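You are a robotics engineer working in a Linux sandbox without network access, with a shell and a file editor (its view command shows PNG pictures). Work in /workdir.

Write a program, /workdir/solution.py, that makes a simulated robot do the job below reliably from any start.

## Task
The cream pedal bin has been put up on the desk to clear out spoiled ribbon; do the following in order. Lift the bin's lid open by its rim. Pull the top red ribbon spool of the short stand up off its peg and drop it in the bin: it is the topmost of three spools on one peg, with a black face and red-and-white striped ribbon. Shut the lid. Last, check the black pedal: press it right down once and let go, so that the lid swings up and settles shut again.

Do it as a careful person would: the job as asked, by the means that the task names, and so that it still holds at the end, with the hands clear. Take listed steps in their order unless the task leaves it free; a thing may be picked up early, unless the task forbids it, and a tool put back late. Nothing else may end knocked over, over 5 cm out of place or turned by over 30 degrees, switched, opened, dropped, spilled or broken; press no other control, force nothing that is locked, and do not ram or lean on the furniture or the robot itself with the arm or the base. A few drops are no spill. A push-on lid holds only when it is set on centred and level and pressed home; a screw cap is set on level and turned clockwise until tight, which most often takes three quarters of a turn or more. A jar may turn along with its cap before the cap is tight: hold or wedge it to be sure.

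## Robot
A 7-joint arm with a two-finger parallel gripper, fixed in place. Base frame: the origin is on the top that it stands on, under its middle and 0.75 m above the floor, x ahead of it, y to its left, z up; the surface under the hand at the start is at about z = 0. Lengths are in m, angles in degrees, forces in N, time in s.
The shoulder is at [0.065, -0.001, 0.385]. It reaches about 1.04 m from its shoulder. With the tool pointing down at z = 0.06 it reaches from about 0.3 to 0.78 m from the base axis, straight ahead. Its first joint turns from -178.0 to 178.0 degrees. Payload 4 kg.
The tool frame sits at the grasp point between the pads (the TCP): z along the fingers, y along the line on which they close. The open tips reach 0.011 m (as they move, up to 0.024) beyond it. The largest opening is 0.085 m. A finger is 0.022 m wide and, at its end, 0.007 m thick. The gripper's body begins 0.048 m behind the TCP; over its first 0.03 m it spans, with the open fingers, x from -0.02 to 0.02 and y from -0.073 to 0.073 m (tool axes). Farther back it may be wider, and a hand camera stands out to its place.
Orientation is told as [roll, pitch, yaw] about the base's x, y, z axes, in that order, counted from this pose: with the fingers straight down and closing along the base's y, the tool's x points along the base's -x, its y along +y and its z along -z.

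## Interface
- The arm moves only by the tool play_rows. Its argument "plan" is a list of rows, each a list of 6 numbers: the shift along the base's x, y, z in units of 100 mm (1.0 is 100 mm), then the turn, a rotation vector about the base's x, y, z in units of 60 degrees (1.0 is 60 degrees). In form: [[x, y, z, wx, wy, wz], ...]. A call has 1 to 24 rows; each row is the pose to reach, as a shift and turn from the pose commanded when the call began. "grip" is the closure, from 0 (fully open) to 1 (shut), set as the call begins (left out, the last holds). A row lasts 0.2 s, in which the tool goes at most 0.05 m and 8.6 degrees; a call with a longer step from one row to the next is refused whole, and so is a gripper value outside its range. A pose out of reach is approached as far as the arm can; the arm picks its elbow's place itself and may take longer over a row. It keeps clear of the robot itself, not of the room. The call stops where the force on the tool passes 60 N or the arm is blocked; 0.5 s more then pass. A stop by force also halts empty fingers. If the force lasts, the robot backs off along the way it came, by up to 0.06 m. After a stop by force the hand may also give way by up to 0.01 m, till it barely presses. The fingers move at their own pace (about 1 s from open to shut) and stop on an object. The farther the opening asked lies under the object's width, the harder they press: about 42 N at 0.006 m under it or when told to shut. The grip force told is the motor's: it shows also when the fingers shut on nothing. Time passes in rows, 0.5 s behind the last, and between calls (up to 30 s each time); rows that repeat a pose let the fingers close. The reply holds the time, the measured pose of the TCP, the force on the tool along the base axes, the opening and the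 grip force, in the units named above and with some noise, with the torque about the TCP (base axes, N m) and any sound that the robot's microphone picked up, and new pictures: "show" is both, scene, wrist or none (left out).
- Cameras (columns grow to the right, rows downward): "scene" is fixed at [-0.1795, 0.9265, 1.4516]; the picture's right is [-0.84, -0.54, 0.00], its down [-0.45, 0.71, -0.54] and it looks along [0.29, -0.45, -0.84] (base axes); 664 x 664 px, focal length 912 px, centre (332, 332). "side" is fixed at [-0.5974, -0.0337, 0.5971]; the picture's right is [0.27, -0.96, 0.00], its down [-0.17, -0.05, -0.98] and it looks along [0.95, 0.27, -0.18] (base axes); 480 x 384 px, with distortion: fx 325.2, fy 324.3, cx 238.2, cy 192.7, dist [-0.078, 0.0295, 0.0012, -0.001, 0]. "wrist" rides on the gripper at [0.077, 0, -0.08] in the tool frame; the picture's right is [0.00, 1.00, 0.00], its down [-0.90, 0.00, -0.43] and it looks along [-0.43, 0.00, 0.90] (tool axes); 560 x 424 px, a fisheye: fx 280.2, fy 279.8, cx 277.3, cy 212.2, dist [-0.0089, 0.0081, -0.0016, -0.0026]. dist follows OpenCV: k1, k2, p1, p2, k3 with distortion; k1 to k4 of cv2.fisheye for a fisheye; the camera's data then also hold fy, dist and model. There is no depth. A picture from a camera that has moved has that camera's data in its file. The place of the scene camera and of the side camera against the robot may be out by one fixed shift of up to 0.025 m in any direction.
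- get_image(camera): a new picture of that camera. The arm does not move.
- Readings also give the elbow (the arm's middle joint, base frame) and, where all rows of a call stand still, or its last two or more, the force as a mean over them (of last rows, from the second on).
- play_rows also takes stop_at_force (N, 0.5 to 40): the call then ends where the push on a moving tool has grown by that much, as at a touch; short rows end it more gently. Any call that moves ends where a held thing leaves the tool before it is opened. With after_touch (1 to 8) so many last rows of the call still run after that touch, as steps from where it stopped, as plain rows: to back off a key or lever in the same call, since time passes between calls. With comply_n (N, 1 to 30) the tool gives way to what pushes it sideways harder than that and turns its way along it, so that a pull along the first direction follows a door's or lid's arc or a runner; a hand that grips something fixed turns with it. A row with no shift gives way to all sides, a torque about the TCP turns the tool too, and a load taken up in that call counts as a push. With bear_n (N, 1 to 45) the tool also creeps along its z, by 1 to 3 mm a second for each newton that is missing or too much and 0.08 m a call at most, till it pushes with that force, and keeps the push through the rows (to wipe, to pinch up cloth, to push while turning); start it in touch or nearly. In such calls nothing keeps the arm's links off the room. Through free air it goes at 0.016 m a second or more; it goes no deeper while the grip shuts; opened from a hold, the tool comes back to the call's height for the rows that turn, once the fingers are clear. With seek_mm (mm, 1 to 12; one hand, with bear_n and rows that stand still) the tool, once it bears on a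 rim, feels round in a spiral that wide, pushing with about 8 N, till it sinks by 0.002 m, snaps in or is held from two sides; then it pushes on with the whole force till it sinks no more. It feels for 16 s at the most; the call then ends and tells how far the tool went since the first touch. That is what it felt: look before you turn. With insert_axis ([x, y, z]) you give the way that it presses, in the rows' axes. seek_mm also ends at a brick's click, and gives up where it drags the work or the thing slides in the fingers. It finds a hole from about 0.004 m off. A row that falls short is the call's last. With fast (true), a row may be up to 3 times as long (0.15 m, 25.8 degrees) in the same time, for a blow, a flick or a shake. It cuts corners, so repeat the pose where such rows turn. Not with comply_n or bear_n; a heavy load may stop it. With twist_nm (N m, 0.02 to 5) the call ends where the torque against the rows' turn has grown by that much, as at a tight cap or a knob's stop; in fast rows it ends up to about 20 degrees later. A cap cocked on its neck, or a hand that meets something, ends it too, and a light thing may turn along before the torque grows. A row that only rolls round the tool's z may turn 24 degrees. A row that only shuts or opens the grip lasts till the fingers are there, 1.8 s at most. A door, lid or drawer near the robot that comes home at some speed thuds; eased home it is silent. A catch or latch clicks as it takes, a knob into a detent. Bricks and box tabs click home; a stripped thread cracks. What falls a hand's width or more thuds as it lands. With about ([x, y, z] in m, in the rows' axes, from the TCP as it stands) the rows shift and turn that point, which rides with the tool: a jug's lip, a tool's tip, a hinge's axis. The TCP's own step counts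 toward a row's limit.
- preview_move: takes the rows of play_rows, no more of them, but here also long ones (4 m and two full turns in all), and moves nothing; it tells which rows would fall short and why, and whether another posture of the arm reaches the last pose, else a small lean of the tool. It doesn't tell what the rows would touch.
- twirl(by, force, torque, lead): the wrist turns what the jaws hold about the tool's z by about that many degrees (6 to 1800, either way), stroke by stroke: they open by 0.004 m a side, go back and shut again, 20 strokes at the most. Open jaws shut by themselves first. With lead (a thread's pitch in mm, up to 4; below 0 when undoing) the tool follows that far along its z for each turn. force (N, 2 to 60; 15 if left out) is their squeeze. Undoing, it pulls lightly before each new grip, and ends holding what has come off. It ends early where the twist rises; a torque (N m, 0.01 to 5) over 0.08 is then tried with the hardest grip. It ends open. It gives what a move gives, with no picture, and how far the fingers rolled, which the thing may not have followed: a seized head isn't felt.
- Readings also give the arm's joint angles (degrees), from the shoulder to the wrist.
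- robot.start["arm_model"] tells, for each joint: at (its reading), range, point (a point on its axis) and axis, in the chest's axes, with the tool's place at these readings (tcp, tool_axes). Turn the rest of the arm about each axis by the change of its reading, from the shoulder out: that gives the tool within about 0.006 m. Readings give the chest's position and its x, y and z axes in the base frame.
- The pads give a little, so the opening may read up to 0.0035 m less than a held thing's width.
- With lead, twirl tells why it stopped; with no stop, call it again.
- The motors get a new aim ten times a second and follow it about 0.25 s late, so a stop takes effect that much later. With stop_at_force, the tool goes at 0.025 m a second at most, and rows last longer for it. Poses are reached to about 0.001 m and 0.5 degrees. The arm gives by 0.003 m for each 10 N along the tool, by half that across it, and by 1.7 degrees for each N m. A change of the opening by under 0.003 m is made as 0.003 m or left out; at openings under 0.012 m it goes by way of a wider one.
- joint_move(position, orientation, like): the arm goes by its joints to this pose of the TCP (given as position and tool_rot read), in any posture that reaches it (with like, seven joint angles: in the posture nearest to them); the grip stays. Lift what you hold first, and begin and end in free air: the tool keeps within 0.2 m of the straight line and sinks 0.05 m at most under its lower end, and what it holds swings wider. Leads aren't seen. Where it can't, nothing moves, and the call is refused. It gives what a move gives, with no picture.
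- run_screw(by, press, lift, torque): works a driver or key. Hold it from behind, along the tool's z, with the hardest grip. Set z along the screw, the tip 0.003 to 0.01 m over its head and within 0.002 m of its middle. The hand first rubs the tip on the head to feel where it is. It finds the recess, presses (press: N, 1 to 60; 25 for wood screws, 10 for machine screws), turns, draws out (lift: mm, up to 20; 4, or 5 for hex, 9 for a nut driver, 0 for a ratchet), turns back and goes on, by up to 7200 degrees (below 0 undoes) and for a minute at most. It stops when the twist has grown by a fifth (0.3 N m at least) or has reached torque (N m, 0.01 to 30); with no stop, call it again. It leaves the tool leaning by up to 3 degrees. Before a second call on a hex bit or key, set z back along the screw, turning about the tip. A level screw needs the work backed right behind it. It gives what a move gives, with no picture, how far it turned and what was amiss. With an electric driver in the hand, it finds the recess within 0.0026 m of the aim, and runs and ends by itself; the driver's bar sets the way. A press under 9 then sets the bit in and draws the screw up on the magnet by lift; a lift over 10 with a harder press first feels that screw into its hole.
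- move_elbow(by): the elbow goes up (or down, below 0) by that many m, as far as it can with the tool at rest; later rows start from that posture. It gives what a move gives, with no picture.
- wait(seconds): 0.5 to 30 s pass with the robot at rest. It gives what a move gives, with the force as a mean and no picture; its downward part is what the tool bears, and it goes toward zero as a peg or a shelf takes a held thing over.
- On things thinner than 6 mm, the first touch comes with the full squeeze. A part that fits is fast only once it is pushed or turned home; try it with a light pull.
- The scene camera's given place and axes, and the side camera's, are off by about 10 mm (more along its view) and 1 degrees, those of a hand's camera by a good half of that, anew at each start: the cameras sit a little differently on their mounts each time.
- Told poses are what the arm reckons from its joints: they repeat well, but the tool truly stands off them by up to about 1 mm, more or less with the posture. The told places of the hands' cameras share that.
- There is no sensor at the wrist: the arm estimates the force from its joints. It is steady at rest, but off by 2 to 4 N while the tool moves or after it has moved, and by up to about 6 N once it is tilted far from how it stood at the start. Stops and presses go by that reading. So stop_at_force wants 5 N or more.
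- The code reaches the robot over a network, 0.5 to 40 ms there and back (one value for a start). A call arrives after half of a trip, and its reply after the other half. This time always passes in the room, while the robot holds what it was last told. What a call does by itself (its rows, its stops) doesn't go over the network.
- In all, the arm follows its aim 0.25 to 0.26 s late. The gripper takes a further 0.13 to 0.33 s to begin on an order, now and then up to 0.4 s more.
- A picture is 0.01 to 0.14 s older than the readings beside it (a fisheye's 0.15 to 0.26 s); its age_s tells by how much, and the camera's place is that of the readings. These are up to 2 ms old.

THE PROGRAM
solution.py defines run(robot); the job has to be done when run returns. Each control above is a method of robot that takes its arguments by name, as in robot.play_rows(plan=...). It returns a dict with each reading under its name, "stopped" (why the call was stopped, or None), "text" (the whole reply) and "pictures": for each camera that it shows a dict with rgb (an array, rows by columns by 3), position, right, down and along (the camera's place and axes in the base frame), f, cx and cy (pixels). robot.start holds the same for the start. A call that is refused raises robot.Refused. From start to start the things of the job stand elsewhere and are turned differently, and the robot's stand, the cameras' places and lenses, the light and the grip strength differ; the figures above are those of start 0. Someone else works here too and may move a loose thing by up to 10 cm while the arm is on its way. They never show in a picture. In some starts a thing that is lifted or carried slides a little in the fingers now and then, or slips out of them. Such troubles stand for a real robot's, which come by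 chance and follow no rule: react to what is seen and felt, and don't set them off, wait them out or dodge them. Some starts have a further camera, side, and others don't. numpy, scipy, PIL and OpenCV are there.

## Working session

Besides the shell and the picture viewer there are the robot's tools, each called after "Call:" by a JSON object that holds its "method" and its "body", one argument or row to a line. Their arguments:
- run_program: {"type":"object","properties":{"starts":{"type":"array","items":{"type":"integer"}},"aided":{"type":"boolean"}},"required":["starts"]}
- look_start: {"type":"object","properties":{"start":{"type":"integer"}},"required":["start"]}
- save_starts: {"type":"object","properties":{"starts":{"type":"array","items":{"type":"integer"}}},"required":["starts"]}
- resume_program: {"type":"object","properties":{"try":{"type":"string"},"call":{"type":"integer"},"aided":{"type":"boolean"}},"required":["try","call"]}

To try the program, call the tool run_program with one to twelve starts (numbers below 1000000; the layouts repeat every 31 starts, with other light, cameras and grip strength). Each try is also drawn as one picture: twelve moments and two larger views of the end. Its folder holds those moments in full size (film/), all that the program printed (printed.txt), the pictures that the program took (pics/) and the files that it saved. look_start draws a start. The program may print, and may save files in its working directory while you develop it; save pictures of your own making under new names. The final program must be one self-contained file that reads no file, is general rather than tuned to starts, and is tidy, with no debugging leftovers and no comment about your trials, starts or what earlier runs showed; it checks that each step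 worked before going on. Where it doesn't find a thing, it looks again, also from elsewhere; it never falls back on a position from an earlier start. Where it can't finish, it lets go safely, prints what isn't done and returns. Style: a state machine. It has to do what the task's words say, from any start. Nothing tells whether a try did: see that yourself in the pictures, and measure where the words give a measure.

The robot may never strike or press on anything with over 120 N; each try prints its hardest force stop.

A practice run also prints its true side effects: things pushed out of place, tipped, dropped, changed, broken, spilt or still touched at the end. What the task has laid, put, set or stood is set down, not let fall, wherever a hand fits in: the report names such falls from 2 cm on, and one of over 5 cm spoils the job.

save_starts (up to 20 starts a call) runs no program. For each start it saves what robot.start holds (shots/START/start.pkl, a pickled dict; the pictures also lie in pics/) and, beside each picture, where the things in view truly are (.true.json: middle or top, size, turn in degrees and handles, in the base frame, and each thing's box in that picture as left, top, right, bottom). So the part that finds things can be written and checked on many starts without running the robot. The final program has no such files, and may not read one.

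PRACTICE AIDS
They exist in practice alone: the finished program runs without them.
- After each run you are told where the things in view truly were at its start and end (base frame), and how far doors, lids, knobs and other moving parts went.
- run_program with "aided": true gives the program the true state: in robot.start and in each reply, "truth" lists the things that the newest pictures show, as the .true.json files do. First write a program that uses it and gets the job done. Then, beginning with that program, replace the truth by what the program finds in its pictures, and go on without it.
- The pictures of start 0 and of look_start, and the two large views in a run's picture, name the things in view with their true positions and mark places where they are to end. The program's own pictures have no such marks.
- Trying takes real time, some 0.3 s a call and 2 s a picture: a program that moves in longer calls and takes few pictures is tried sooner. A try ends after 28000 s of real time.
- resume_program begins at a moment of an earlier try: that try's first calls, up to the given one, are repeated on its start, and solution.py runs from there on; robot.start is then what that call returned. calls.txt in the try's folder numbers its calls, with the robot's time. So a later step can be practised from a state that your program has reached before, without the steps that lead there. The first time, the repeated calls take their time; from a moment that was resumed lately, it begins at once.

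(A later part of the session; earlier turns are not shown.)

Call:
{"method": "run_program", "body": {
  "starts": [8,1,4,6,10,11,13,17,20,23],
  "aided": true
}}

```text
start 8: the program ran to its end; ended at 487 s after 238 calls; force stops 0; side effects: none; picture: runs/014_start8/film.png
truly, at the start (base frame, m): pedal bin lid middle [0.227, 0.607, 0.363], turned to -0.0 degrees (shut 0.0, open 94.0); ribbon spool middle [0.606, -0.034, 0.071], turned -135.0 degrees; pedal bin middle [0.228, 0.607, 0.173], turned -140.0 degrees; pedal middle [0.131, 0.721, 0.039], turned to -0.0 degrees (shut 0.0, open 6.0); bow sticker middle [0.382, 0.113, 0.176], turned -135.0 degrees; cradle jaw middle [0.689, 0.015, 0.397], slid to -0.0 (shut 0.0, open 0.022); yellow backing card middle [0.455, 0.098, 0.176], turned -135.0 degrees; sticker pouch middle [0.475, 0.109, 0.176], turned -135.0 degrees; phone cradle middle [0.698, -0.048, 0.395], turned to 17.0 degrees (shut -90.0, open 90.0); phone holder boom middle [0.515, -0.317, 0.399], turned to 0.0 degrees (shut 0.0, open 75.0); tissue-wrapped parcel middle [0.513, 0.142, 0.134], turned -140.0 degrees; thank-you card middle [0.567, 0.19, 0.177], turned -135.0 degrees; care card middle [0.564, 0.195, 0.176], turned -135.0 degrees; gift note card middle [0.57, 0.196, 0.176], turned -135.0 degrees; red gift box middle [0.516, 0.138, 0.131], turned -140.0 degrees; rope handle middle [0.724, 0.072, 0.222], turned to -0.0 degrees (shut 0.0, open 178.0)
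truly, at the end (base frame, m): pedal bin lid middle [0.253, 0.597, 0.363], turned to -0.0 degrees (shut 0.0, open 94.0); ribbon spool middle [0.274, 0.613, 0.037], turned 41.0 degrees; pedal bin middle [0.254, 0.597, 0.173], turned -126.0 degrees; pedal middle [0.133, 0.685, 0.039], turned to -0.0 degrees (shut 0.0, open 6.0)
truly, parts that move: pedal bin lid turns from 0 (shut) to 94 (open) degrees: -0 at the start, -0 to 89 on the way, -0 at the end; pedal turns from 0 (shut) to 6 (open) degrees: -0 at the start, -0 to 6.5 on the way, -0 at the end; cradle jaw slides from 0 (shut) to 22 (open) mm: -0 at the start, -0 to -0 on the way, -0 at the end; phone cradle turns from -90 (shut) to 90 (open) degrees: 17 at the start, 17 to 17 on the way, 17 at the end; phone holder boom turns from 0 (shut) to 75 (open) degrees: 0 at the start, 0 to 0 on the way, 0 at the end; rope handle turns from 0 (shut) to 178 (open) degrees: -0 at the start, -0 to -0 on the way, -0 at the end; top right drawer of the white chest slides from 0 (shut) to 204 (open) mm: 0 at the start, 0 to 0 on the way, 0 at the end; ribbon handle turns from 0 (shut) to 178 (open) degrees: -0 at the start, -0 to -0 on the way, -0 at the end
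114   setback: the lid stands at 3 degrees
174   setback: the lid has not settled shut
196   setback: the lid has not settled shut
219   setback: the lid has not settled shut
238   setback: the lid has not settled shut

start 1: the program ran to its end; ended at 440 s after 219 calls; force stops 0; side effects: none; picture: runs/014_start1/film.png
truly, at the start (base frame, m): pedal bin lid middle [0.255, 0.648, 0.363], turned to -0.0 degrees (shut 0.0, open 94.0); ribbon spool middle [0.606, -0.034, 0.071], turned -135.0 degrees; pedal bin middle [0.256, 0.648, 0.173], turned -131.0 degrees; pedal middle [0.143, 0.746, 0.039], turned to -0.0 degrees (shut 0.0, open 6.0); bow sticker middle [0.382, 0.113, 0.176], turned -135.0 degrees; yellow backing card middle [0.455, 0.098, 0.176], turned -135.0 degrees; cradle jaw middle [0.689, 0.015, 0.397], slid to -0.0 (shut 0.0, open 0.022); sticker pouch middle [0.475, 0.109, 0.176], turned -135.0 degrees; phone cradle middle [0.698, -0.048, 0.395], turned to 17.0 degrees (shut -90.0, open 90.0); phone holder boom middle [0.515, -0.317, 0.399], turned to 0.0 degrees (shut 0.0, open 75.0); tissue-wrapped parcel middle [0.513, 0.142, 0.134], turned -140.0 degrees; thank-you card middle [0.567, 0.19, 0.177], turned -135.0 degrees; care card middle [0.564, 0.195, 0.176], turned -135.0 degrees; gift note card middle [0.57, 0.196, 0.176], turned -135.0 degrees; red gift box middle [0.516, 0.138, 0.131], turned -140.0 degrees; rope handle middle [0.724, 0.072, 0.222], turned to -0.0 degrees (shut 0.0, open 178.0)
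truly, at the end (base frame, m): pedal bin lid middle [0.277, 0.643, 0.363], turned to -0.0 degrees (shut 0.0, open 94.0); ribbon spool middle [0.293, 0.66, 0.037], turned 85.0 degrees; pedal bin middle [0.278, 0.642, 0.173], turned -120.0 degrees; pedal middle [0.148, 0.717, 0.039], turned to -0.0 degrees (shut 0.0, open 6.0)
truly, parts that move: pedal bin lid turns from 0 (shut) to 94 (open) degrees: -0 at the start, -0 to 89 on the way, -0 at the end; pedal turns from 0 (shut) to 6 (open) degrees: -0 at the start, -0 to 6.5 on the way, -0 at the end; cradle jaw slides from 0 (shut) to 22 (open) mm: -0 at the start, -0 to -0 on the way, -0 at the end; phone cradle turns from -90 (shut) to 90 (open) degrees: 17 at the start, 17 to 17 on the way, 17 at the end; phone holder boom turns from 0 (shut) to 75 (open) degrees: 0 at the start, 0 to 0 on the way, 0 at the end; rope handle turns from 0 (shut) to 178 (open) degrees: -0 at the start, -0 to -0 on the way, -0 at the end; top right drawer of the white chest slides from 0 (shut) to 204 (open) mm: 0 at the start, 0 to 0 on the way, 0 at the end; second-row right drawer of the white chest slides from 0 (shut) to 204 (open) mm: 0 at the start, 0 to 0 on the way, 0 at the end
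117   setback: the lid stands at 3 degrees
180   setback: the lid has not settled shut
198   setback: the lid has not settled shut
219 The job is done.

start 4: the program ran to its end; ended at 398 s after 176 calls; force stops 0; side effects: none; picture: runs/014_start4/film.png
truly, at the start (base frame, m): pedal bin lid middle [0.476, 0.311, 0.363], turned to -0.0 degrees (shut 0.0, open 94.0); ribbon spool middle [0.354, -0.403, 0.071], turned -180.0 degrees; pedal bin middle [0.477, 0.311, 0.173], turned -74.0 degrees; pedal middle [0.333, 0.27, 0.039], turned to -0.0 degrees (shut 0.0, open 6.0); bow sticker middle [0.3, -0.14, 0.176], turned 180.0 degrees; sticker pouch middle [0.363, -0.209, 0.176], turned 180.0 degrees; yellow backing card middle [0.341, -0.203, 0.176], turned 180.0 degrees; care card middle [0.487, -0.21, 0.176], turned 180.0 degrees; thank-you card middle [0.485, -0.217, 0.177], turned 180.0 degrees; gift note card middle [0.492, -0.215, 0.176], turned 180.0 degrees; tissue-wrapped parcel middle [0.414, -0.212, 0.134], turned 175.0 degrees; cradle jaw middle [0.448, -0.427, 0.397], slid to -0.0 (shut 0.0, open 0.022); red gift box middle [0.413, -0.217, 0.131], turned 175.0 degrees; pink box's lid middle [0.438, -0.211, 0.073], turned -127.0 degrees
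truly, at the end (base frame, m): pedal bin lid middle [0.476, 0.311, 0.363], turned to -0.0 degrees (shut 0.0, open 94.0); ribbon spool middle [0.465, 0.347, 0.037], turned 119.0 degrees; pedal bin middle [0.477, 0.311, 0.173], turned -74.0 degrees; pedal middle [0.333, 0.27, 0.039], turned to -0.0 degrees (shut 0.0, open 6.0)
truly, parts that move: pedal bin lid turns from 0 (shut) to 94 (open) degrees: -0 at the start, -0 to 94 on the way, -0 at the end; pedal turns from 0 (shut) to 6 (open) degrees: -0 at the start, -0 to 6.5 on the way, -0 at the end; cradle jaw slides from 0 (shut) to 22 (open) mm: -0 at the start, -0 to -0 on the way, -0 at the end; phone cradle turns from -90 (shut) to 90 (open) degrees: 17 at the start, 17 to 17 on the way, 17 at the end; rope handle turns from 0 (shut) to 178 (open) degrees: -0 at the start, -0 to -0 on the way, -0 at the end; phone holder boom turns from 0 (shut) to 75 (open) degrees: 0 at the start, 0 to 0 on the way, 0 at the end; top right drawer of the white chest slides from 0 (shut) to 204 (open) mm: 0 at the start, 0 to 0 on the way, 0 at the end; third-row right drawer of the white chest slides from 0 (shut) to 204 (open) mm: 0 at the start, 0 to 0 on the way, 0 at the end
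113   setback: the lid stands at 4 degrees
176 The job is done.

start 6: the program ran to its end; ended at 481 s after 244 calls; force stops 0; side effects: none; picture: runs/014_start6/film.png
truly, at the start (base frame, m): pedal bin lid middle [0.248, 0.615, 0.363], turned to -0.0 degrees (shut 0.0, open 94.0); ribbon spool middle [0.606, -0.034, 0.071], turned -135.0 degrees; pedal bin middle [0.248, 0.614, 0.173], turned -148.0 degrees; pedal middle [0.169, 0.742, 0.039], turned to -0.0 degrees (shut 0.0, open 6.0); bow sticker middle [0.382, 0.113, 0.176], turned -135.0 degrees; cradle jaw middle [0.689, 0.015, 0.397], slid to -0.0 (shut 0.0, open 0.022); yellow backing card middle [0.455, 0.098, 0.176], turned -135.0 degrees; sticker pouch middle [0.475, 0.109, 0.176], turned -135.0 degrees; phone cradle middle [0.698, -0.048, 0.395], turned to 17.0 degrees (shut -90.0, open 90.0); phone holder boom middle [0.515, -0.317, 0.399], turned to 0.0 degrees (shut 0.0, open 75.0); tissue-wrapped parcel middle [0.513, 0.142, 0.134], turned -140.0 degrees; thank-you card middle [0.567, 0.19, 0.177], turned -135.0 degrees; care card middle [0.564, 0.195, 0.176], turned -135.0 degrees; gift note card middle [0.57, 0.196, 0.176], turned -135.0 degrees; red gift box middle [0.516, 0.138, 0.131], turned -140.0 degrees; rope handle middle [0.724, 0.072, 0.222], turned to -0.0 degrees (shut 0.0, open 178.0)
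truly, at the end (base frame, m): pedal bin lid middle [0.258, 0.608, 0.363], turned to -0.0 degrees (shut 0.0, open 94.0); ribbon spool middle [0.219, 0.606, 0.037], turned 180.0 degrees; pedal bin middle [0.259, 0.608, 0.173], turned -142.0 degrees; pedal middle [0.167, 0.726, 0.039], turned to -0.0 degrees (shut 0.0, open 6.0)
truly, parts that move: pedal bin lid turns from 0 (shut) to 94 (open) degrees: -0 at the start, -0 to 89.3 on the way, -0 at the end; pedal turns from 0 (shut) to 6 (open) degrees: -0 at the start, -0 to 6.5 on the way, -0 at the end; cradle jaw slides from 0 (shut) to 22 (open) mm: -0 at the start, -0 to -0 on the way, -0 at the end; phone cradle turns from -90 (shut) to 90 (open) degrees: 17 at the start, 17 to 17 on the way, 17 at the end; phone holder boom turns from 0 (shut) to 75 (open) degrees: 0 at the start, 0 to 0 on the way, 0 at the end; rope handle turns from 0 (shut) to 178 (open) degrees: -0 at the start, -0 to -0 on the way, -0 at the end; top right drawer of the white chest slides from 0 (shut) to 204 (open) mm: 0 at the start, 0 to 0 on the way, 0 at the end; third-row right drawer of the white chest slides from 0 (shut) to 204 (open) mm: 0 at the start, 0 to 0 on the way, 0 at the end
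124   setback: the bin is not as it was
187   setback: the lid has not settled shut
204   setback: the lid has not settled shut
226   setback: the lid has not settled shut
244   setback: the lid has not settled shut

start 10: the program ran to its end; ended at 369 s after 163 calls; force stops 0; side effects: none; picture: runs/014_start10/film.png
truly, at the start (base frame, m): pedal bin lid middle [0.224, 0.649, 0.363], turned to -0.0 degrees (shut 0.0, open 94.0); ribbon spool middle [0.535, -0.034, 0.071], turned -135.0 degrees; pedal bin middle [0.225, 0.649, 0.173], turned -55.0 degrees; pedal middle [0.103, 0.562, 0.039], turned to -0.0 degrees (shut 0.0, open 6.0); cradle jaw middle [0.619, 0.015, 0.397], slid to -0.0 (shut 0.0, open 0.022); phone cradle middle [0.627, -0.048, 0.395], turned to 17.0 degrees (shut -90.0, open 90.0); yellow backing card middle [0.385, 0.098, 0.176], turned -135.0 degrees; sticker pouch middle [0.404, 0.109, 0.176], turned -135.0 degrees; bow sticker middle [0.311, 0.113, 0.176], turned -135.0 degrees; thank-you card middle [0.496, 0.19, 0.177], turned -135.0 degrees; care card middle [0.493, 0.195, 0.176], turned -135.0 degrees; gift note card middle [0.5, 0.196, 0.176], turned -135.0 degrees; phone holder boom middle [0.444, -0.317, 0.399], turned to 0.0 degrees (shut 0.0, open 75.0); tissue-wrapped parcel middle [0.442, 0.142, 0.134], turned -140.0 degrees; rope handle middle [0.653, 0.072, 0.222], turned to -0.0 degrees (shut 0.0, open 178.0); red gift box middle [0.446, 0.138, 0.131], turned -140.0 degrees
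truly, at the end (base frame, m): pedal bin lid middle [0.224, 0.649, 0.363], turned to -0.0 degrees (shut 0.0, open 94.0); ribbon spool middle [0.199, 0.724, 0.037], turned 31.0 degrees; pedal bin middle [0.225, 0.649, 0.173], turned -55.0 degrees; pedal middle [0.103, 0.562, 0.039], turned to -0.0 degrees (shut 0.0, open 6.0); bow sticker middle [0.311, 0.113, 0.176], turned -135.0 degrees; sticker pouch middle [0.404, 0.109, 0.176], turned -135.0 degrees; yellow backing card middle [0.385, 0.098, 0.176], turned -135.0 degrees; care card middle [0.493, 0.195, 0.176], turned -135.0 degrees; thank-you card middle [0.497, 0.19, 0.177], turned -135.0 degrees; gift note card middle [0.5, 0.196, 0.176], turned -135.0 degrees; cradle jaw middle [0.619, 0.015, 0.397], slid to -0.0 (shut 0.0, open 0.022); tissue-wrapped parcel middle [0.442, 0.143, 0.134], turned -140.0 degrees; red gift box middle [0.446, 0.138, 0.131], turned -140.0 degrees
truly, parts that move: pedal bin lid turns from 0 (shut) to 94 (open) degrees: -0 at the start, -0 to 94 on the way, -0 at the end; pedal turns from 0 (shut) to 6 (open) degrees: -0 at the start, -0 to 6.5 on the way, -0 at the end; cradle jaw slides from 0 (shut) to 22 (open) mm: -0 at the start, -0 to -0 on the way, -0 at the end; phone cradle turns from -90 (shut) to 90 (open) degrees: 17 at the start, 17 to 17 on the way, 17 at the end; phone holder boom turns from 0 (shut) to 75 (open) degrees: 0 at the start, 0 to 0 on the way, 0 at the end; rope handle turns from 0 (shut) to 178 (open) degrees: -0 at the start, -0 to -0 on the way, -0 at the end; top right drawer of the white chest slides from 0 (shut) to 204 (open) mm: 0 at the start, 0 to 0 on the way, 0 at the end; third-row right drawer of the white chest slides from 0 (shut)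 to 204 (open) mm: 0 at the start, 0 to 0 on the way, 0 at the end
163 The job is done.

start 11: the program ran to its end; ended at 375 s after 176 calls; force stops 0; side effects: none; picture: runs/014_start11/film.png
truly, at the start (base frame, m): pedal bin lid middle [0.204, 0.564, 0.363], turned to -0.0 degrees (shut 0.0, open 94.0); ribbon spool middle [0.606, -0.034, 0.071], turned -135.0 degrees; pedal bin middle [0.203, 0.564, 0.173], turned 125.0 degrees; pedal middle [0.326, 0.65, 0.039], turned to -0.0 degrees (shut 0.0, open 6.0); cradle jaw middle [0.689, 0.015, 0.397], slid to -0.0 (shut 0.0, open 0.022); bow sticker middle [0.382, 0.113, 0.176], turned -135.0 degrees; yellow backing card middle [0.455, 0.098, 0.176], turned -135.0 degrees; phone cradle middle [0.698, -0.048, 0.395], turned to 17.0 degrees (shut -90.0, open 90.0); sticker pouch middle [0.475, 0.109, 0.176], turned -135.0 degrees; phone holder boom middle [0.515, -0.317, 0.399], turned to 0.0 degrees (shut 0.0, open 75.0); tissue-wrapped parcel middle [0.513, 0.142, 0.134], turned -140.0 degrees; thank-you card middle [0.567, 0.19, 0.177], turned -135.0 degrees; care card middle [0.564, 0.195, 0.176], turned -135.0 degrees; gift note card middle [0.57, 0.196, 0.176], turned -135.0 degrees; red gift box middle [0.516, 0.138, 0.131], turned -140.0 degrees; rope handle middle [0.724, 0.072, 0.222], turned to -0.0 degrees (shut 0.0, open 178.0)
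truly, at the end (base frame, m): pedal bin lid middle [0.177, 0.563, 0.363], turned to -0.0 degrees (shut 0.0, open 94.0); ribbon spool middle [0.138, 0.608, 0.058], turned 91.0 degrees; pedal bin middle [0.176, 0.562, 0.173], turned 113.0 degrees; pedal middle [0.315, 0.62, 0.039], turned to -0.0 degrees (shut 0.0, open 6.0)
truly, parts that move: pedal bin lid turns from 0 (shut) to 94 (open) degrees: -0 at the start, -0 to 89.6 on the way, -0 at the end; pedal turns from 0 (shut) to 6 (open) degrees: -0 at the start, -0 to 6.5 on the way, -0 at the end; cradle jaw slides from 0 (shut) to 22 (open) mm: -0 at the start, -0 to -0 on the way, -0 at the end; phone cradle turns from -90 (shut) to 90 (open) degrees: 17 at the start, 17 to 17 on the way, 17 at the end; phone holder boom turns from 0 (shut) to 75 (open) degrees: 0 at the start, 0 to 0 on the way, 0 at the end; rope handle turns from 0 (shut) to 178 (open) degrees: -0 at the start, -0 to -0 on the way, -0 at the end; top right drawer of the white chest slides from 0 (shut) to 204 (open) mm: 0 at the start, 0 to 0 on the way, 0 at the end; third-row right drawer of the white chest slides from 0 (shut) to 204 (open) mm: 0 at the start, 0 to 0 on the way, 0 at the end
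114   setback: the bin is not as it was
176 The job is done.

start 13: the program ran to its end; ended at 358 s after 174 calls; force stops 0; side effects: none; picture: runs/014_start13/film.png
truly, at the start (base frame, m): pedal bin lid middle [0.229, 0.569, 0.363], turned to -0.0 degrees (shut 0.0, open 94.0); ribbon spool middle [0.606, -0.034, 0.071], turned -135.0 degrees; pedal bin middle [0.228, 0.568, 0.173], turned 135.0 degrees; pedal middle [0.335, 0.674, 0.039], turned to -0.0 degrees (shut 0.0, open 6.0); cradle jaw middle [0.689, 0.015, 0.397], slid to -0.0 (shut 0.0, open 0.022); bow sticker middle [0.382, 0.113, 0.176], turned -135.0 degrees; phone cradle middle [0.698, -0.048, 0.395], turned to 17.0 degrees (shut -90.0, open 90.0); yellow backing card middle [0.455, 0.098, 0.176], turned -135.0 degrees; sticker pouch middle [0.475, 0.109, 0.176], turned -135.0 degrees; phone holder boom middle [0.515, -0.317, 0.399], turned to 0.0 degrees (shut 0.0, open 75.0); tissue-wrapped parcel middle [0.513, 0.142, 0.134], turned -140.0 degrees; thank-you card middle [0.567, 0.19, 0.177], turned -135.0 degrees; care card middle [0.564, 0.195, 0.176], turned -135.0 degrees; gift note card middle [0.57, 0.196, 0.176], turned -135.0 degrees; red gift box middle [0.516, 0.138, 0.131], turned -140.0 degrees; rope handle middle [0.724, 0.072, 0.222], turned to -0.0 degrees (shut 0.0, open 178.0)
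truly, at the end (base frame, m): pedal bin lid middle [0.223, 0.566, 0.363], turned to -0.0 degrees (shut 0.0, open 94.0); ribbon spool middle [0.223, 0.566, 0.06], turned 111.0 degrees; pedal bin middle [0.223, 0.565, 0.173], turned 132.0 degrees; pedal middle [0.335, 0.665, 0.039], turned to -0.0 degrees (shut 0.0, open 6.0)
truly, parts that move: pedal bin lid turns from 0 (shut) to 94 (open) degrees: -0 at the start, -0 to 89.5 on the way, -0 at the end; pedal turns from 0 (shut) to 6 (open) degrees: -0 at the start, -0 to 6.5 on the way, -0 at the end; cradle jaw slides from 0 (shut) to 22 (open) mm: -0 at the start, -0 to -0 on the way, -0 at the end; phone cradle turns from -90 (shut) to 90 (open) degrees: 17 at the start, 17 to 17 on the way, 17 at the end; phone holder boom turns from 0 (shut) to 75 (open) degrees: 0 at the start, 0 to 0 on the way, 0 at the end; rope handle turns from 0 (shut) to 178 (open) degrees: -0 at the start, -0 to -0 on the way, -0 at the end; top right drawer of the white chest slides from 0 (shut) to 204 (open) mm: 0 at the start, 0 to 0 on the way, 0 at the end; third-row right drawer of the white chest slides from 0 (shut) to 204 (open) mm: 0 at the start, 0 to 0 on the way, 0 at the end
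115   setback: the bin is not as it was
174 The job is done.

start 17: the program ran to its end; ended at 311 s after 144 calls; force stops 0; side effects: none; picture: runs/014_start17/film.png
truly, at the start (base frame, m): pedal bin lid middle [0.202, 0.637, 0.363], turned to -0.0 degrees (shut 0.0, open 94.0); ribbon spool middle [0.535, -0.034, 0.071], turned -135.0 degrees; pedal bin middle [0.201, 0.638, 0.173], turned 53.0 degrees; pedal middle [0.321, 0.548, 0.039], turned to -0.0 degrees (shut 0.0, open 6.0); cradle jaw middle [0.619, 0.015, 0.397], slid to -0.0 (shut 0.0, open 0.022); phone cradle middle [0.627, -0.048, 0.395], turned to 17.0 degrees (shut -90.0, open 90.0); yellow backing card middle [0.385, 0.098, 0.176], turned -135.0 degrees; sticker pouch middle [0.404, 0.109, 0.176], turned -135.0 degrees; bow sticker middle [0.311, 0.113, 0.176], turned -135.0 degrees; phone holder boom middle [0.444, -0.317, 0.399], turned to 0.0 degrees (shut 0.0, open 75.0); thank-you card middle [0.496, 0.19, 0.177], turned -135.0 degrees; care card middle [0.493, 0.195, 0.176], turned -135.0 degrees; tissue-wrapped parcel middle [0.442, 0.142, 0.134], turned -140.0 degrees; gift note card middle [0.5, 0.196, 0.176], turned -135.0 degrees; rope handle middle [0.653, 0.072, 0.222], turned to -0.0 degrees (shut 0.0, open 178.0); red gift box middle [0.446, 0.138, 0.131], turned -140.0 degrees
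truly, at the end (base frame, m): pedal bin lid middle [0.201, 0.638, 0.363], turned to -0.0 degrees (shut 0.0, open 94.0); ribbon spool middle [0.12, 0.655, 0.037], turned 135.0 degrees; pedal bin middle [0.2, 0.639, 0.173], turned 53.0 degrees; pedal middle [0.32, 0.549, 0.039], turned to -0.0 degrees (shut 0.0, open 6.0)
truly, parts that move: pedal bin lid turns from 0 (shut) to 94 (open) degrees: -0 at the start, -0 to 94 on the way, -0 at the end; pedal turns from 0 (shut) to 6 (open) degrees: -0 at the start, -0 to 6.5 on the way, -0 at the end; cradle jaw slides from 0 (shut) to 22 (open) mm: -0 at the start, -0 to -0 on the way, -0 at the end; phone cradle turns from -90 (shut) to 90 (open) degrees: 17 at the start, 17 to 17 on the way, 17 at the end; phone holder boom turns from 0 (shut) to 75 (open) degrees: 0 at the start, 0 to 0 on the way, 0 at the end; rope handle turns from 0 (shut) to 178 (open) degrees: -0 at the start, -0 to -0 on the way, -0 at the end; top right drawer of the white chest slides from 0 (shut) to 204 (open) mm: 0 at the start, 0 to 0 on the way, 0 at the end; third-row right drawer of the white chest slides from 0 (shut) to 204 (open) mm: 0 at the start, 0 to 0 on the way, 0 at the end
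144 The job is done.

start 20: the program ran to its end; ended at 311 s after 145 calls; force stops 0; side effects: none; picture: runs/014_start20/film.png
truly, at the start (base frame, m): pedal bin lid middle [0.475, 0.294, 0.363], turned to -0.0 degrees (shut 0.0, open 94.0); ribbon spool middle [0.354, -0.403, 0.071], turned -180.0 degrees; pedal bin middle [0.475, 0.295, 0.173], turned 8.0 degrees; pedal middle [0.496, 0.147, 0.039], turned to -0.0 degrees (shut 0.0, open 6.0); bow sticker middle [0.3, -0.14, 0.176], turned 180.0 degrees; sticker pouch middle [0.363, -0.209, 0.176], turned 180.0 degrees; yellow backing card middle [0.341, -0.203, 0.176], turned 180.0 degrees; care card middle [0.487, -0.21, 0.176], turned 180.0 degrees; thank-you card middle [0.485, -0.217, 0.177], turned 180.0 degrees; gift note card middle [0.492, -0.215, 0.176], turned 180.0 degrees; cradle jaw middle [0.448, -0.427, 0.397], slid to -0.0 (shut 0.0, open 0.022); tissue-wrapped parcel middle [0.414, -0.212, 0.134], turned 175.0 degrees; red gift box middle [0.413, -0.217, 0.131], turned 175.0 degrees; phone cradle middle [0.41, -0.478, 0.395], turned to 17.0 degrees (shut -90.0, open 90.0); pink box's lid middle [0.438, -0.211, 0.073], turned -127.0 degrees; rope handle middle [0.513, -0.411, 0.222], turned to -0.0 degrees (shut 0.0, open 178.0)
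truly, at the end (base frame, m): pedal bin lid middle [0.475, 0.296, 0.363], turned to -0.0 degrees (shut 0.0, open 94.0); ribbon spool middle [0.446, 0.354, 0.037], turned 97.0 degrees; pedal bin middle [0.475, 0.297, 0.173], turned 8.0 degrees; pedal middle [0.496, 0.148, 0.039], turned to -0.0 degrees (shut 0.0, open 6.0)
truly, parts that move: pedal bin lid turns from 0 (shut) to 94 (open) degrees: -0 at the start, -0 to 91.6 on the way, -0 at the end; pedal turns from 0 (shut) to 6 (open) degrees: -0 at the start, -0 to 6.5 on the way, -0 at the end; cradle jaw slides from 0 (shut) to 22 (open) mm: -0 at the start, -0 to -0 on the way, -0 at the end; phone cradle turns from -90 (shut) to 90 (open) degrees: 17 at the start, 17 to 17 on the way, 17 at the end; rope handle turns from 0 (shut) to 178 (open) degrees: -0 at the start, -0 to -0 on the way, -0 at the end; phone holder boom turns from 0 (shut) to 75 (open) degrees: 0 at the start, 0 to 0 on the way, 0 at the end; top right drawer of the white chest slides from 0 (shut) to 204 (open) mm: 0 at the start, 0 to 0 on the way, 0 at the end; third-row right drawer of the white chest slides from 0 (shut) to 204 (open) mm: 0 at the start, 0 to 0 on the way, 0 at the end
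145 The job is done.

start 23: the program ran to its end; ended at 345 s after 149 calls; force stops 0; side effects: none; picture: runs/014_start23/film.png
truly, at the start (base frame, m): pedal bin lid middle [0.471, 0.311, 0.363], turned to -0.0 degrees (shut 0.0, open 94.0); ribbon spool middle [0.354, -0.403, 0.071], turned -180.0 degrees; pedal bin middle [0.471, 0.312, 0.173], turned 5.0 degrees; pedal middle [0.484, 0.163, 0.039], turned to -0.0 degrees (shut 0.0, open 6.0); care card middle [0.487, -0.21, 0.176], turned 180.0 degrees; gift note card middle [0.492, -0.215, 0.176], turned 180.0 degrees; thank-you card middle [0.485, -0.217, 0.177], turned 180.0 degrees; cradle jaw middle [0.448, -0.427, 0.397], slid to -0.0 (shut 0.0, open 0.022); sticker pouch middle [0.363, -0.209, 0.176], turned 180.0 degrees; yellow backing card middle [0.341, -0.203, 0.176], turned 180.0 degrees; bow sticker middle [0.3, -0.14, 0.176], turned 180.0 degrees; tissue-wrapped parcel middle [0.414, -0.212, 0.134], turned 175.0 degrees; phone cradle middle [0.41, -0.478, 0.395], turned to 17.0 degrees (shut -90.0, open 90.0); red gift box middle [0.413, -0.217, 0.131], turned 175.0 degrees; rope handle middle [0.513, -0.411, 0.222], turned to -0.0 degrees (shut 0.0, open 178.0); ribbon handle middle [0.652, -0.299, 0.165], turned to -0.0 degrees (shut 0.0, open 178.0)
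truly, at the end (base frame, m): pedal bin lid middle [0.47, 0.308, 0.363], turned to -0.0 degrees (shut 0.0, open 94.0); ribbon spool middle [0.486, 0.28, 0.058], turned -33.0 degrees; pedal bin middle [0.47, 0.309, 0.173], turned 5.0 degrees; pedal middle [0.483, 0.16, 0.039], turned to -0.0 degrees (shut 0.0, open 6.0)
truly, parts that move: pedal bin lid turns from 0 (shut) to 94 (open) degrees: -0 at the start, -0 to 94 on the way, -0 at the end; pedal turns from 0 (shut) to 6 (open) degrees: -0 at the start, -0 to 6.5 on the way, -0 at the end; cradle jaw slides from 0 (shut) to 22 (open) mm: -0 at the start, -0 to -0 on the way, -0 at the end; phone cradle turns from -90 (shut) to 90 (open) degrees: 17 at the start, 17 to 17 on the way, 17 at the end; rope handle turns from 0 (shut) to 178 (open) degrees: -0 at the start, -0 to -0 on the way, -0 at the end; ribbon handle turns from 0 (shut) to 178 (open) degrees: -0 at the start, -0 to -0 on the way, -0 at the end; phone holder boom turns from 0 (shut) to 75 (open) degrees: 0 at the start, 0 to 0 on the way, 0 at the end; third-row right drawer of the white chest slides from 0 (shut) to 204 (open) mm: 0 at the start, 0 to 0 on the way, 0 at the end
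149 The job is done.
```

```bash
cd /workdir; ls; ls f; wc -l f/*.py; cat mk.sh; ls runs | tail -20
```

```text
__pycache__
dev
dev_cam.py
dev_crop.py
dev_fake.py
dev_h.py
dev_k1.py
dev_l.py
dev_list.py
dev_log.py
dev_m1.py
dev_m2.py
dev_m3.py
dev_p1.py
dev_p2.py
dev_p3.py
dev_p4.py
dev_q.py
dev_sheet.py
dev_v.py
f
log.pkl
mk.sh
old
pics
runs
shots
solution.py
src
start0
a_geom.py
b_view.py
c_bin.py
c_spool.py
c_stereo.py
d_arm.py
e_ways.py
g_drive.py
h_job.py
x_collect.py
z_log.py
  152 f/a_geom.py
   77 f/b_view.py
  204 f/c_bin.py
   63 f/c_spool.py
  106 f/c_stereo.py
  280 f/d_arm.py
  183 f/e_ways.py
  103 f/g_drive.py
  315 f/h_job.py
   18 f/x_collect.py
   30 f/z_log.py
 1531 total
#!/bin/bash
cd /workdir/f; cat a_geom.py b_view.py c_*.py d_arm.py e_ways.py g_drive.py h_job.py z_log.py > ../solution.py; python3 -m py_compile ../solution.py
012_start17
012_start2
012_start3
012_start5
012_start8
012_start9
013_start2
013_start3
013_start5
013_start8
014_start1
014_start10
014_start11
014_start13
014_start17
014_start20
014_start23
014_start4
014_start6
014_start8
```

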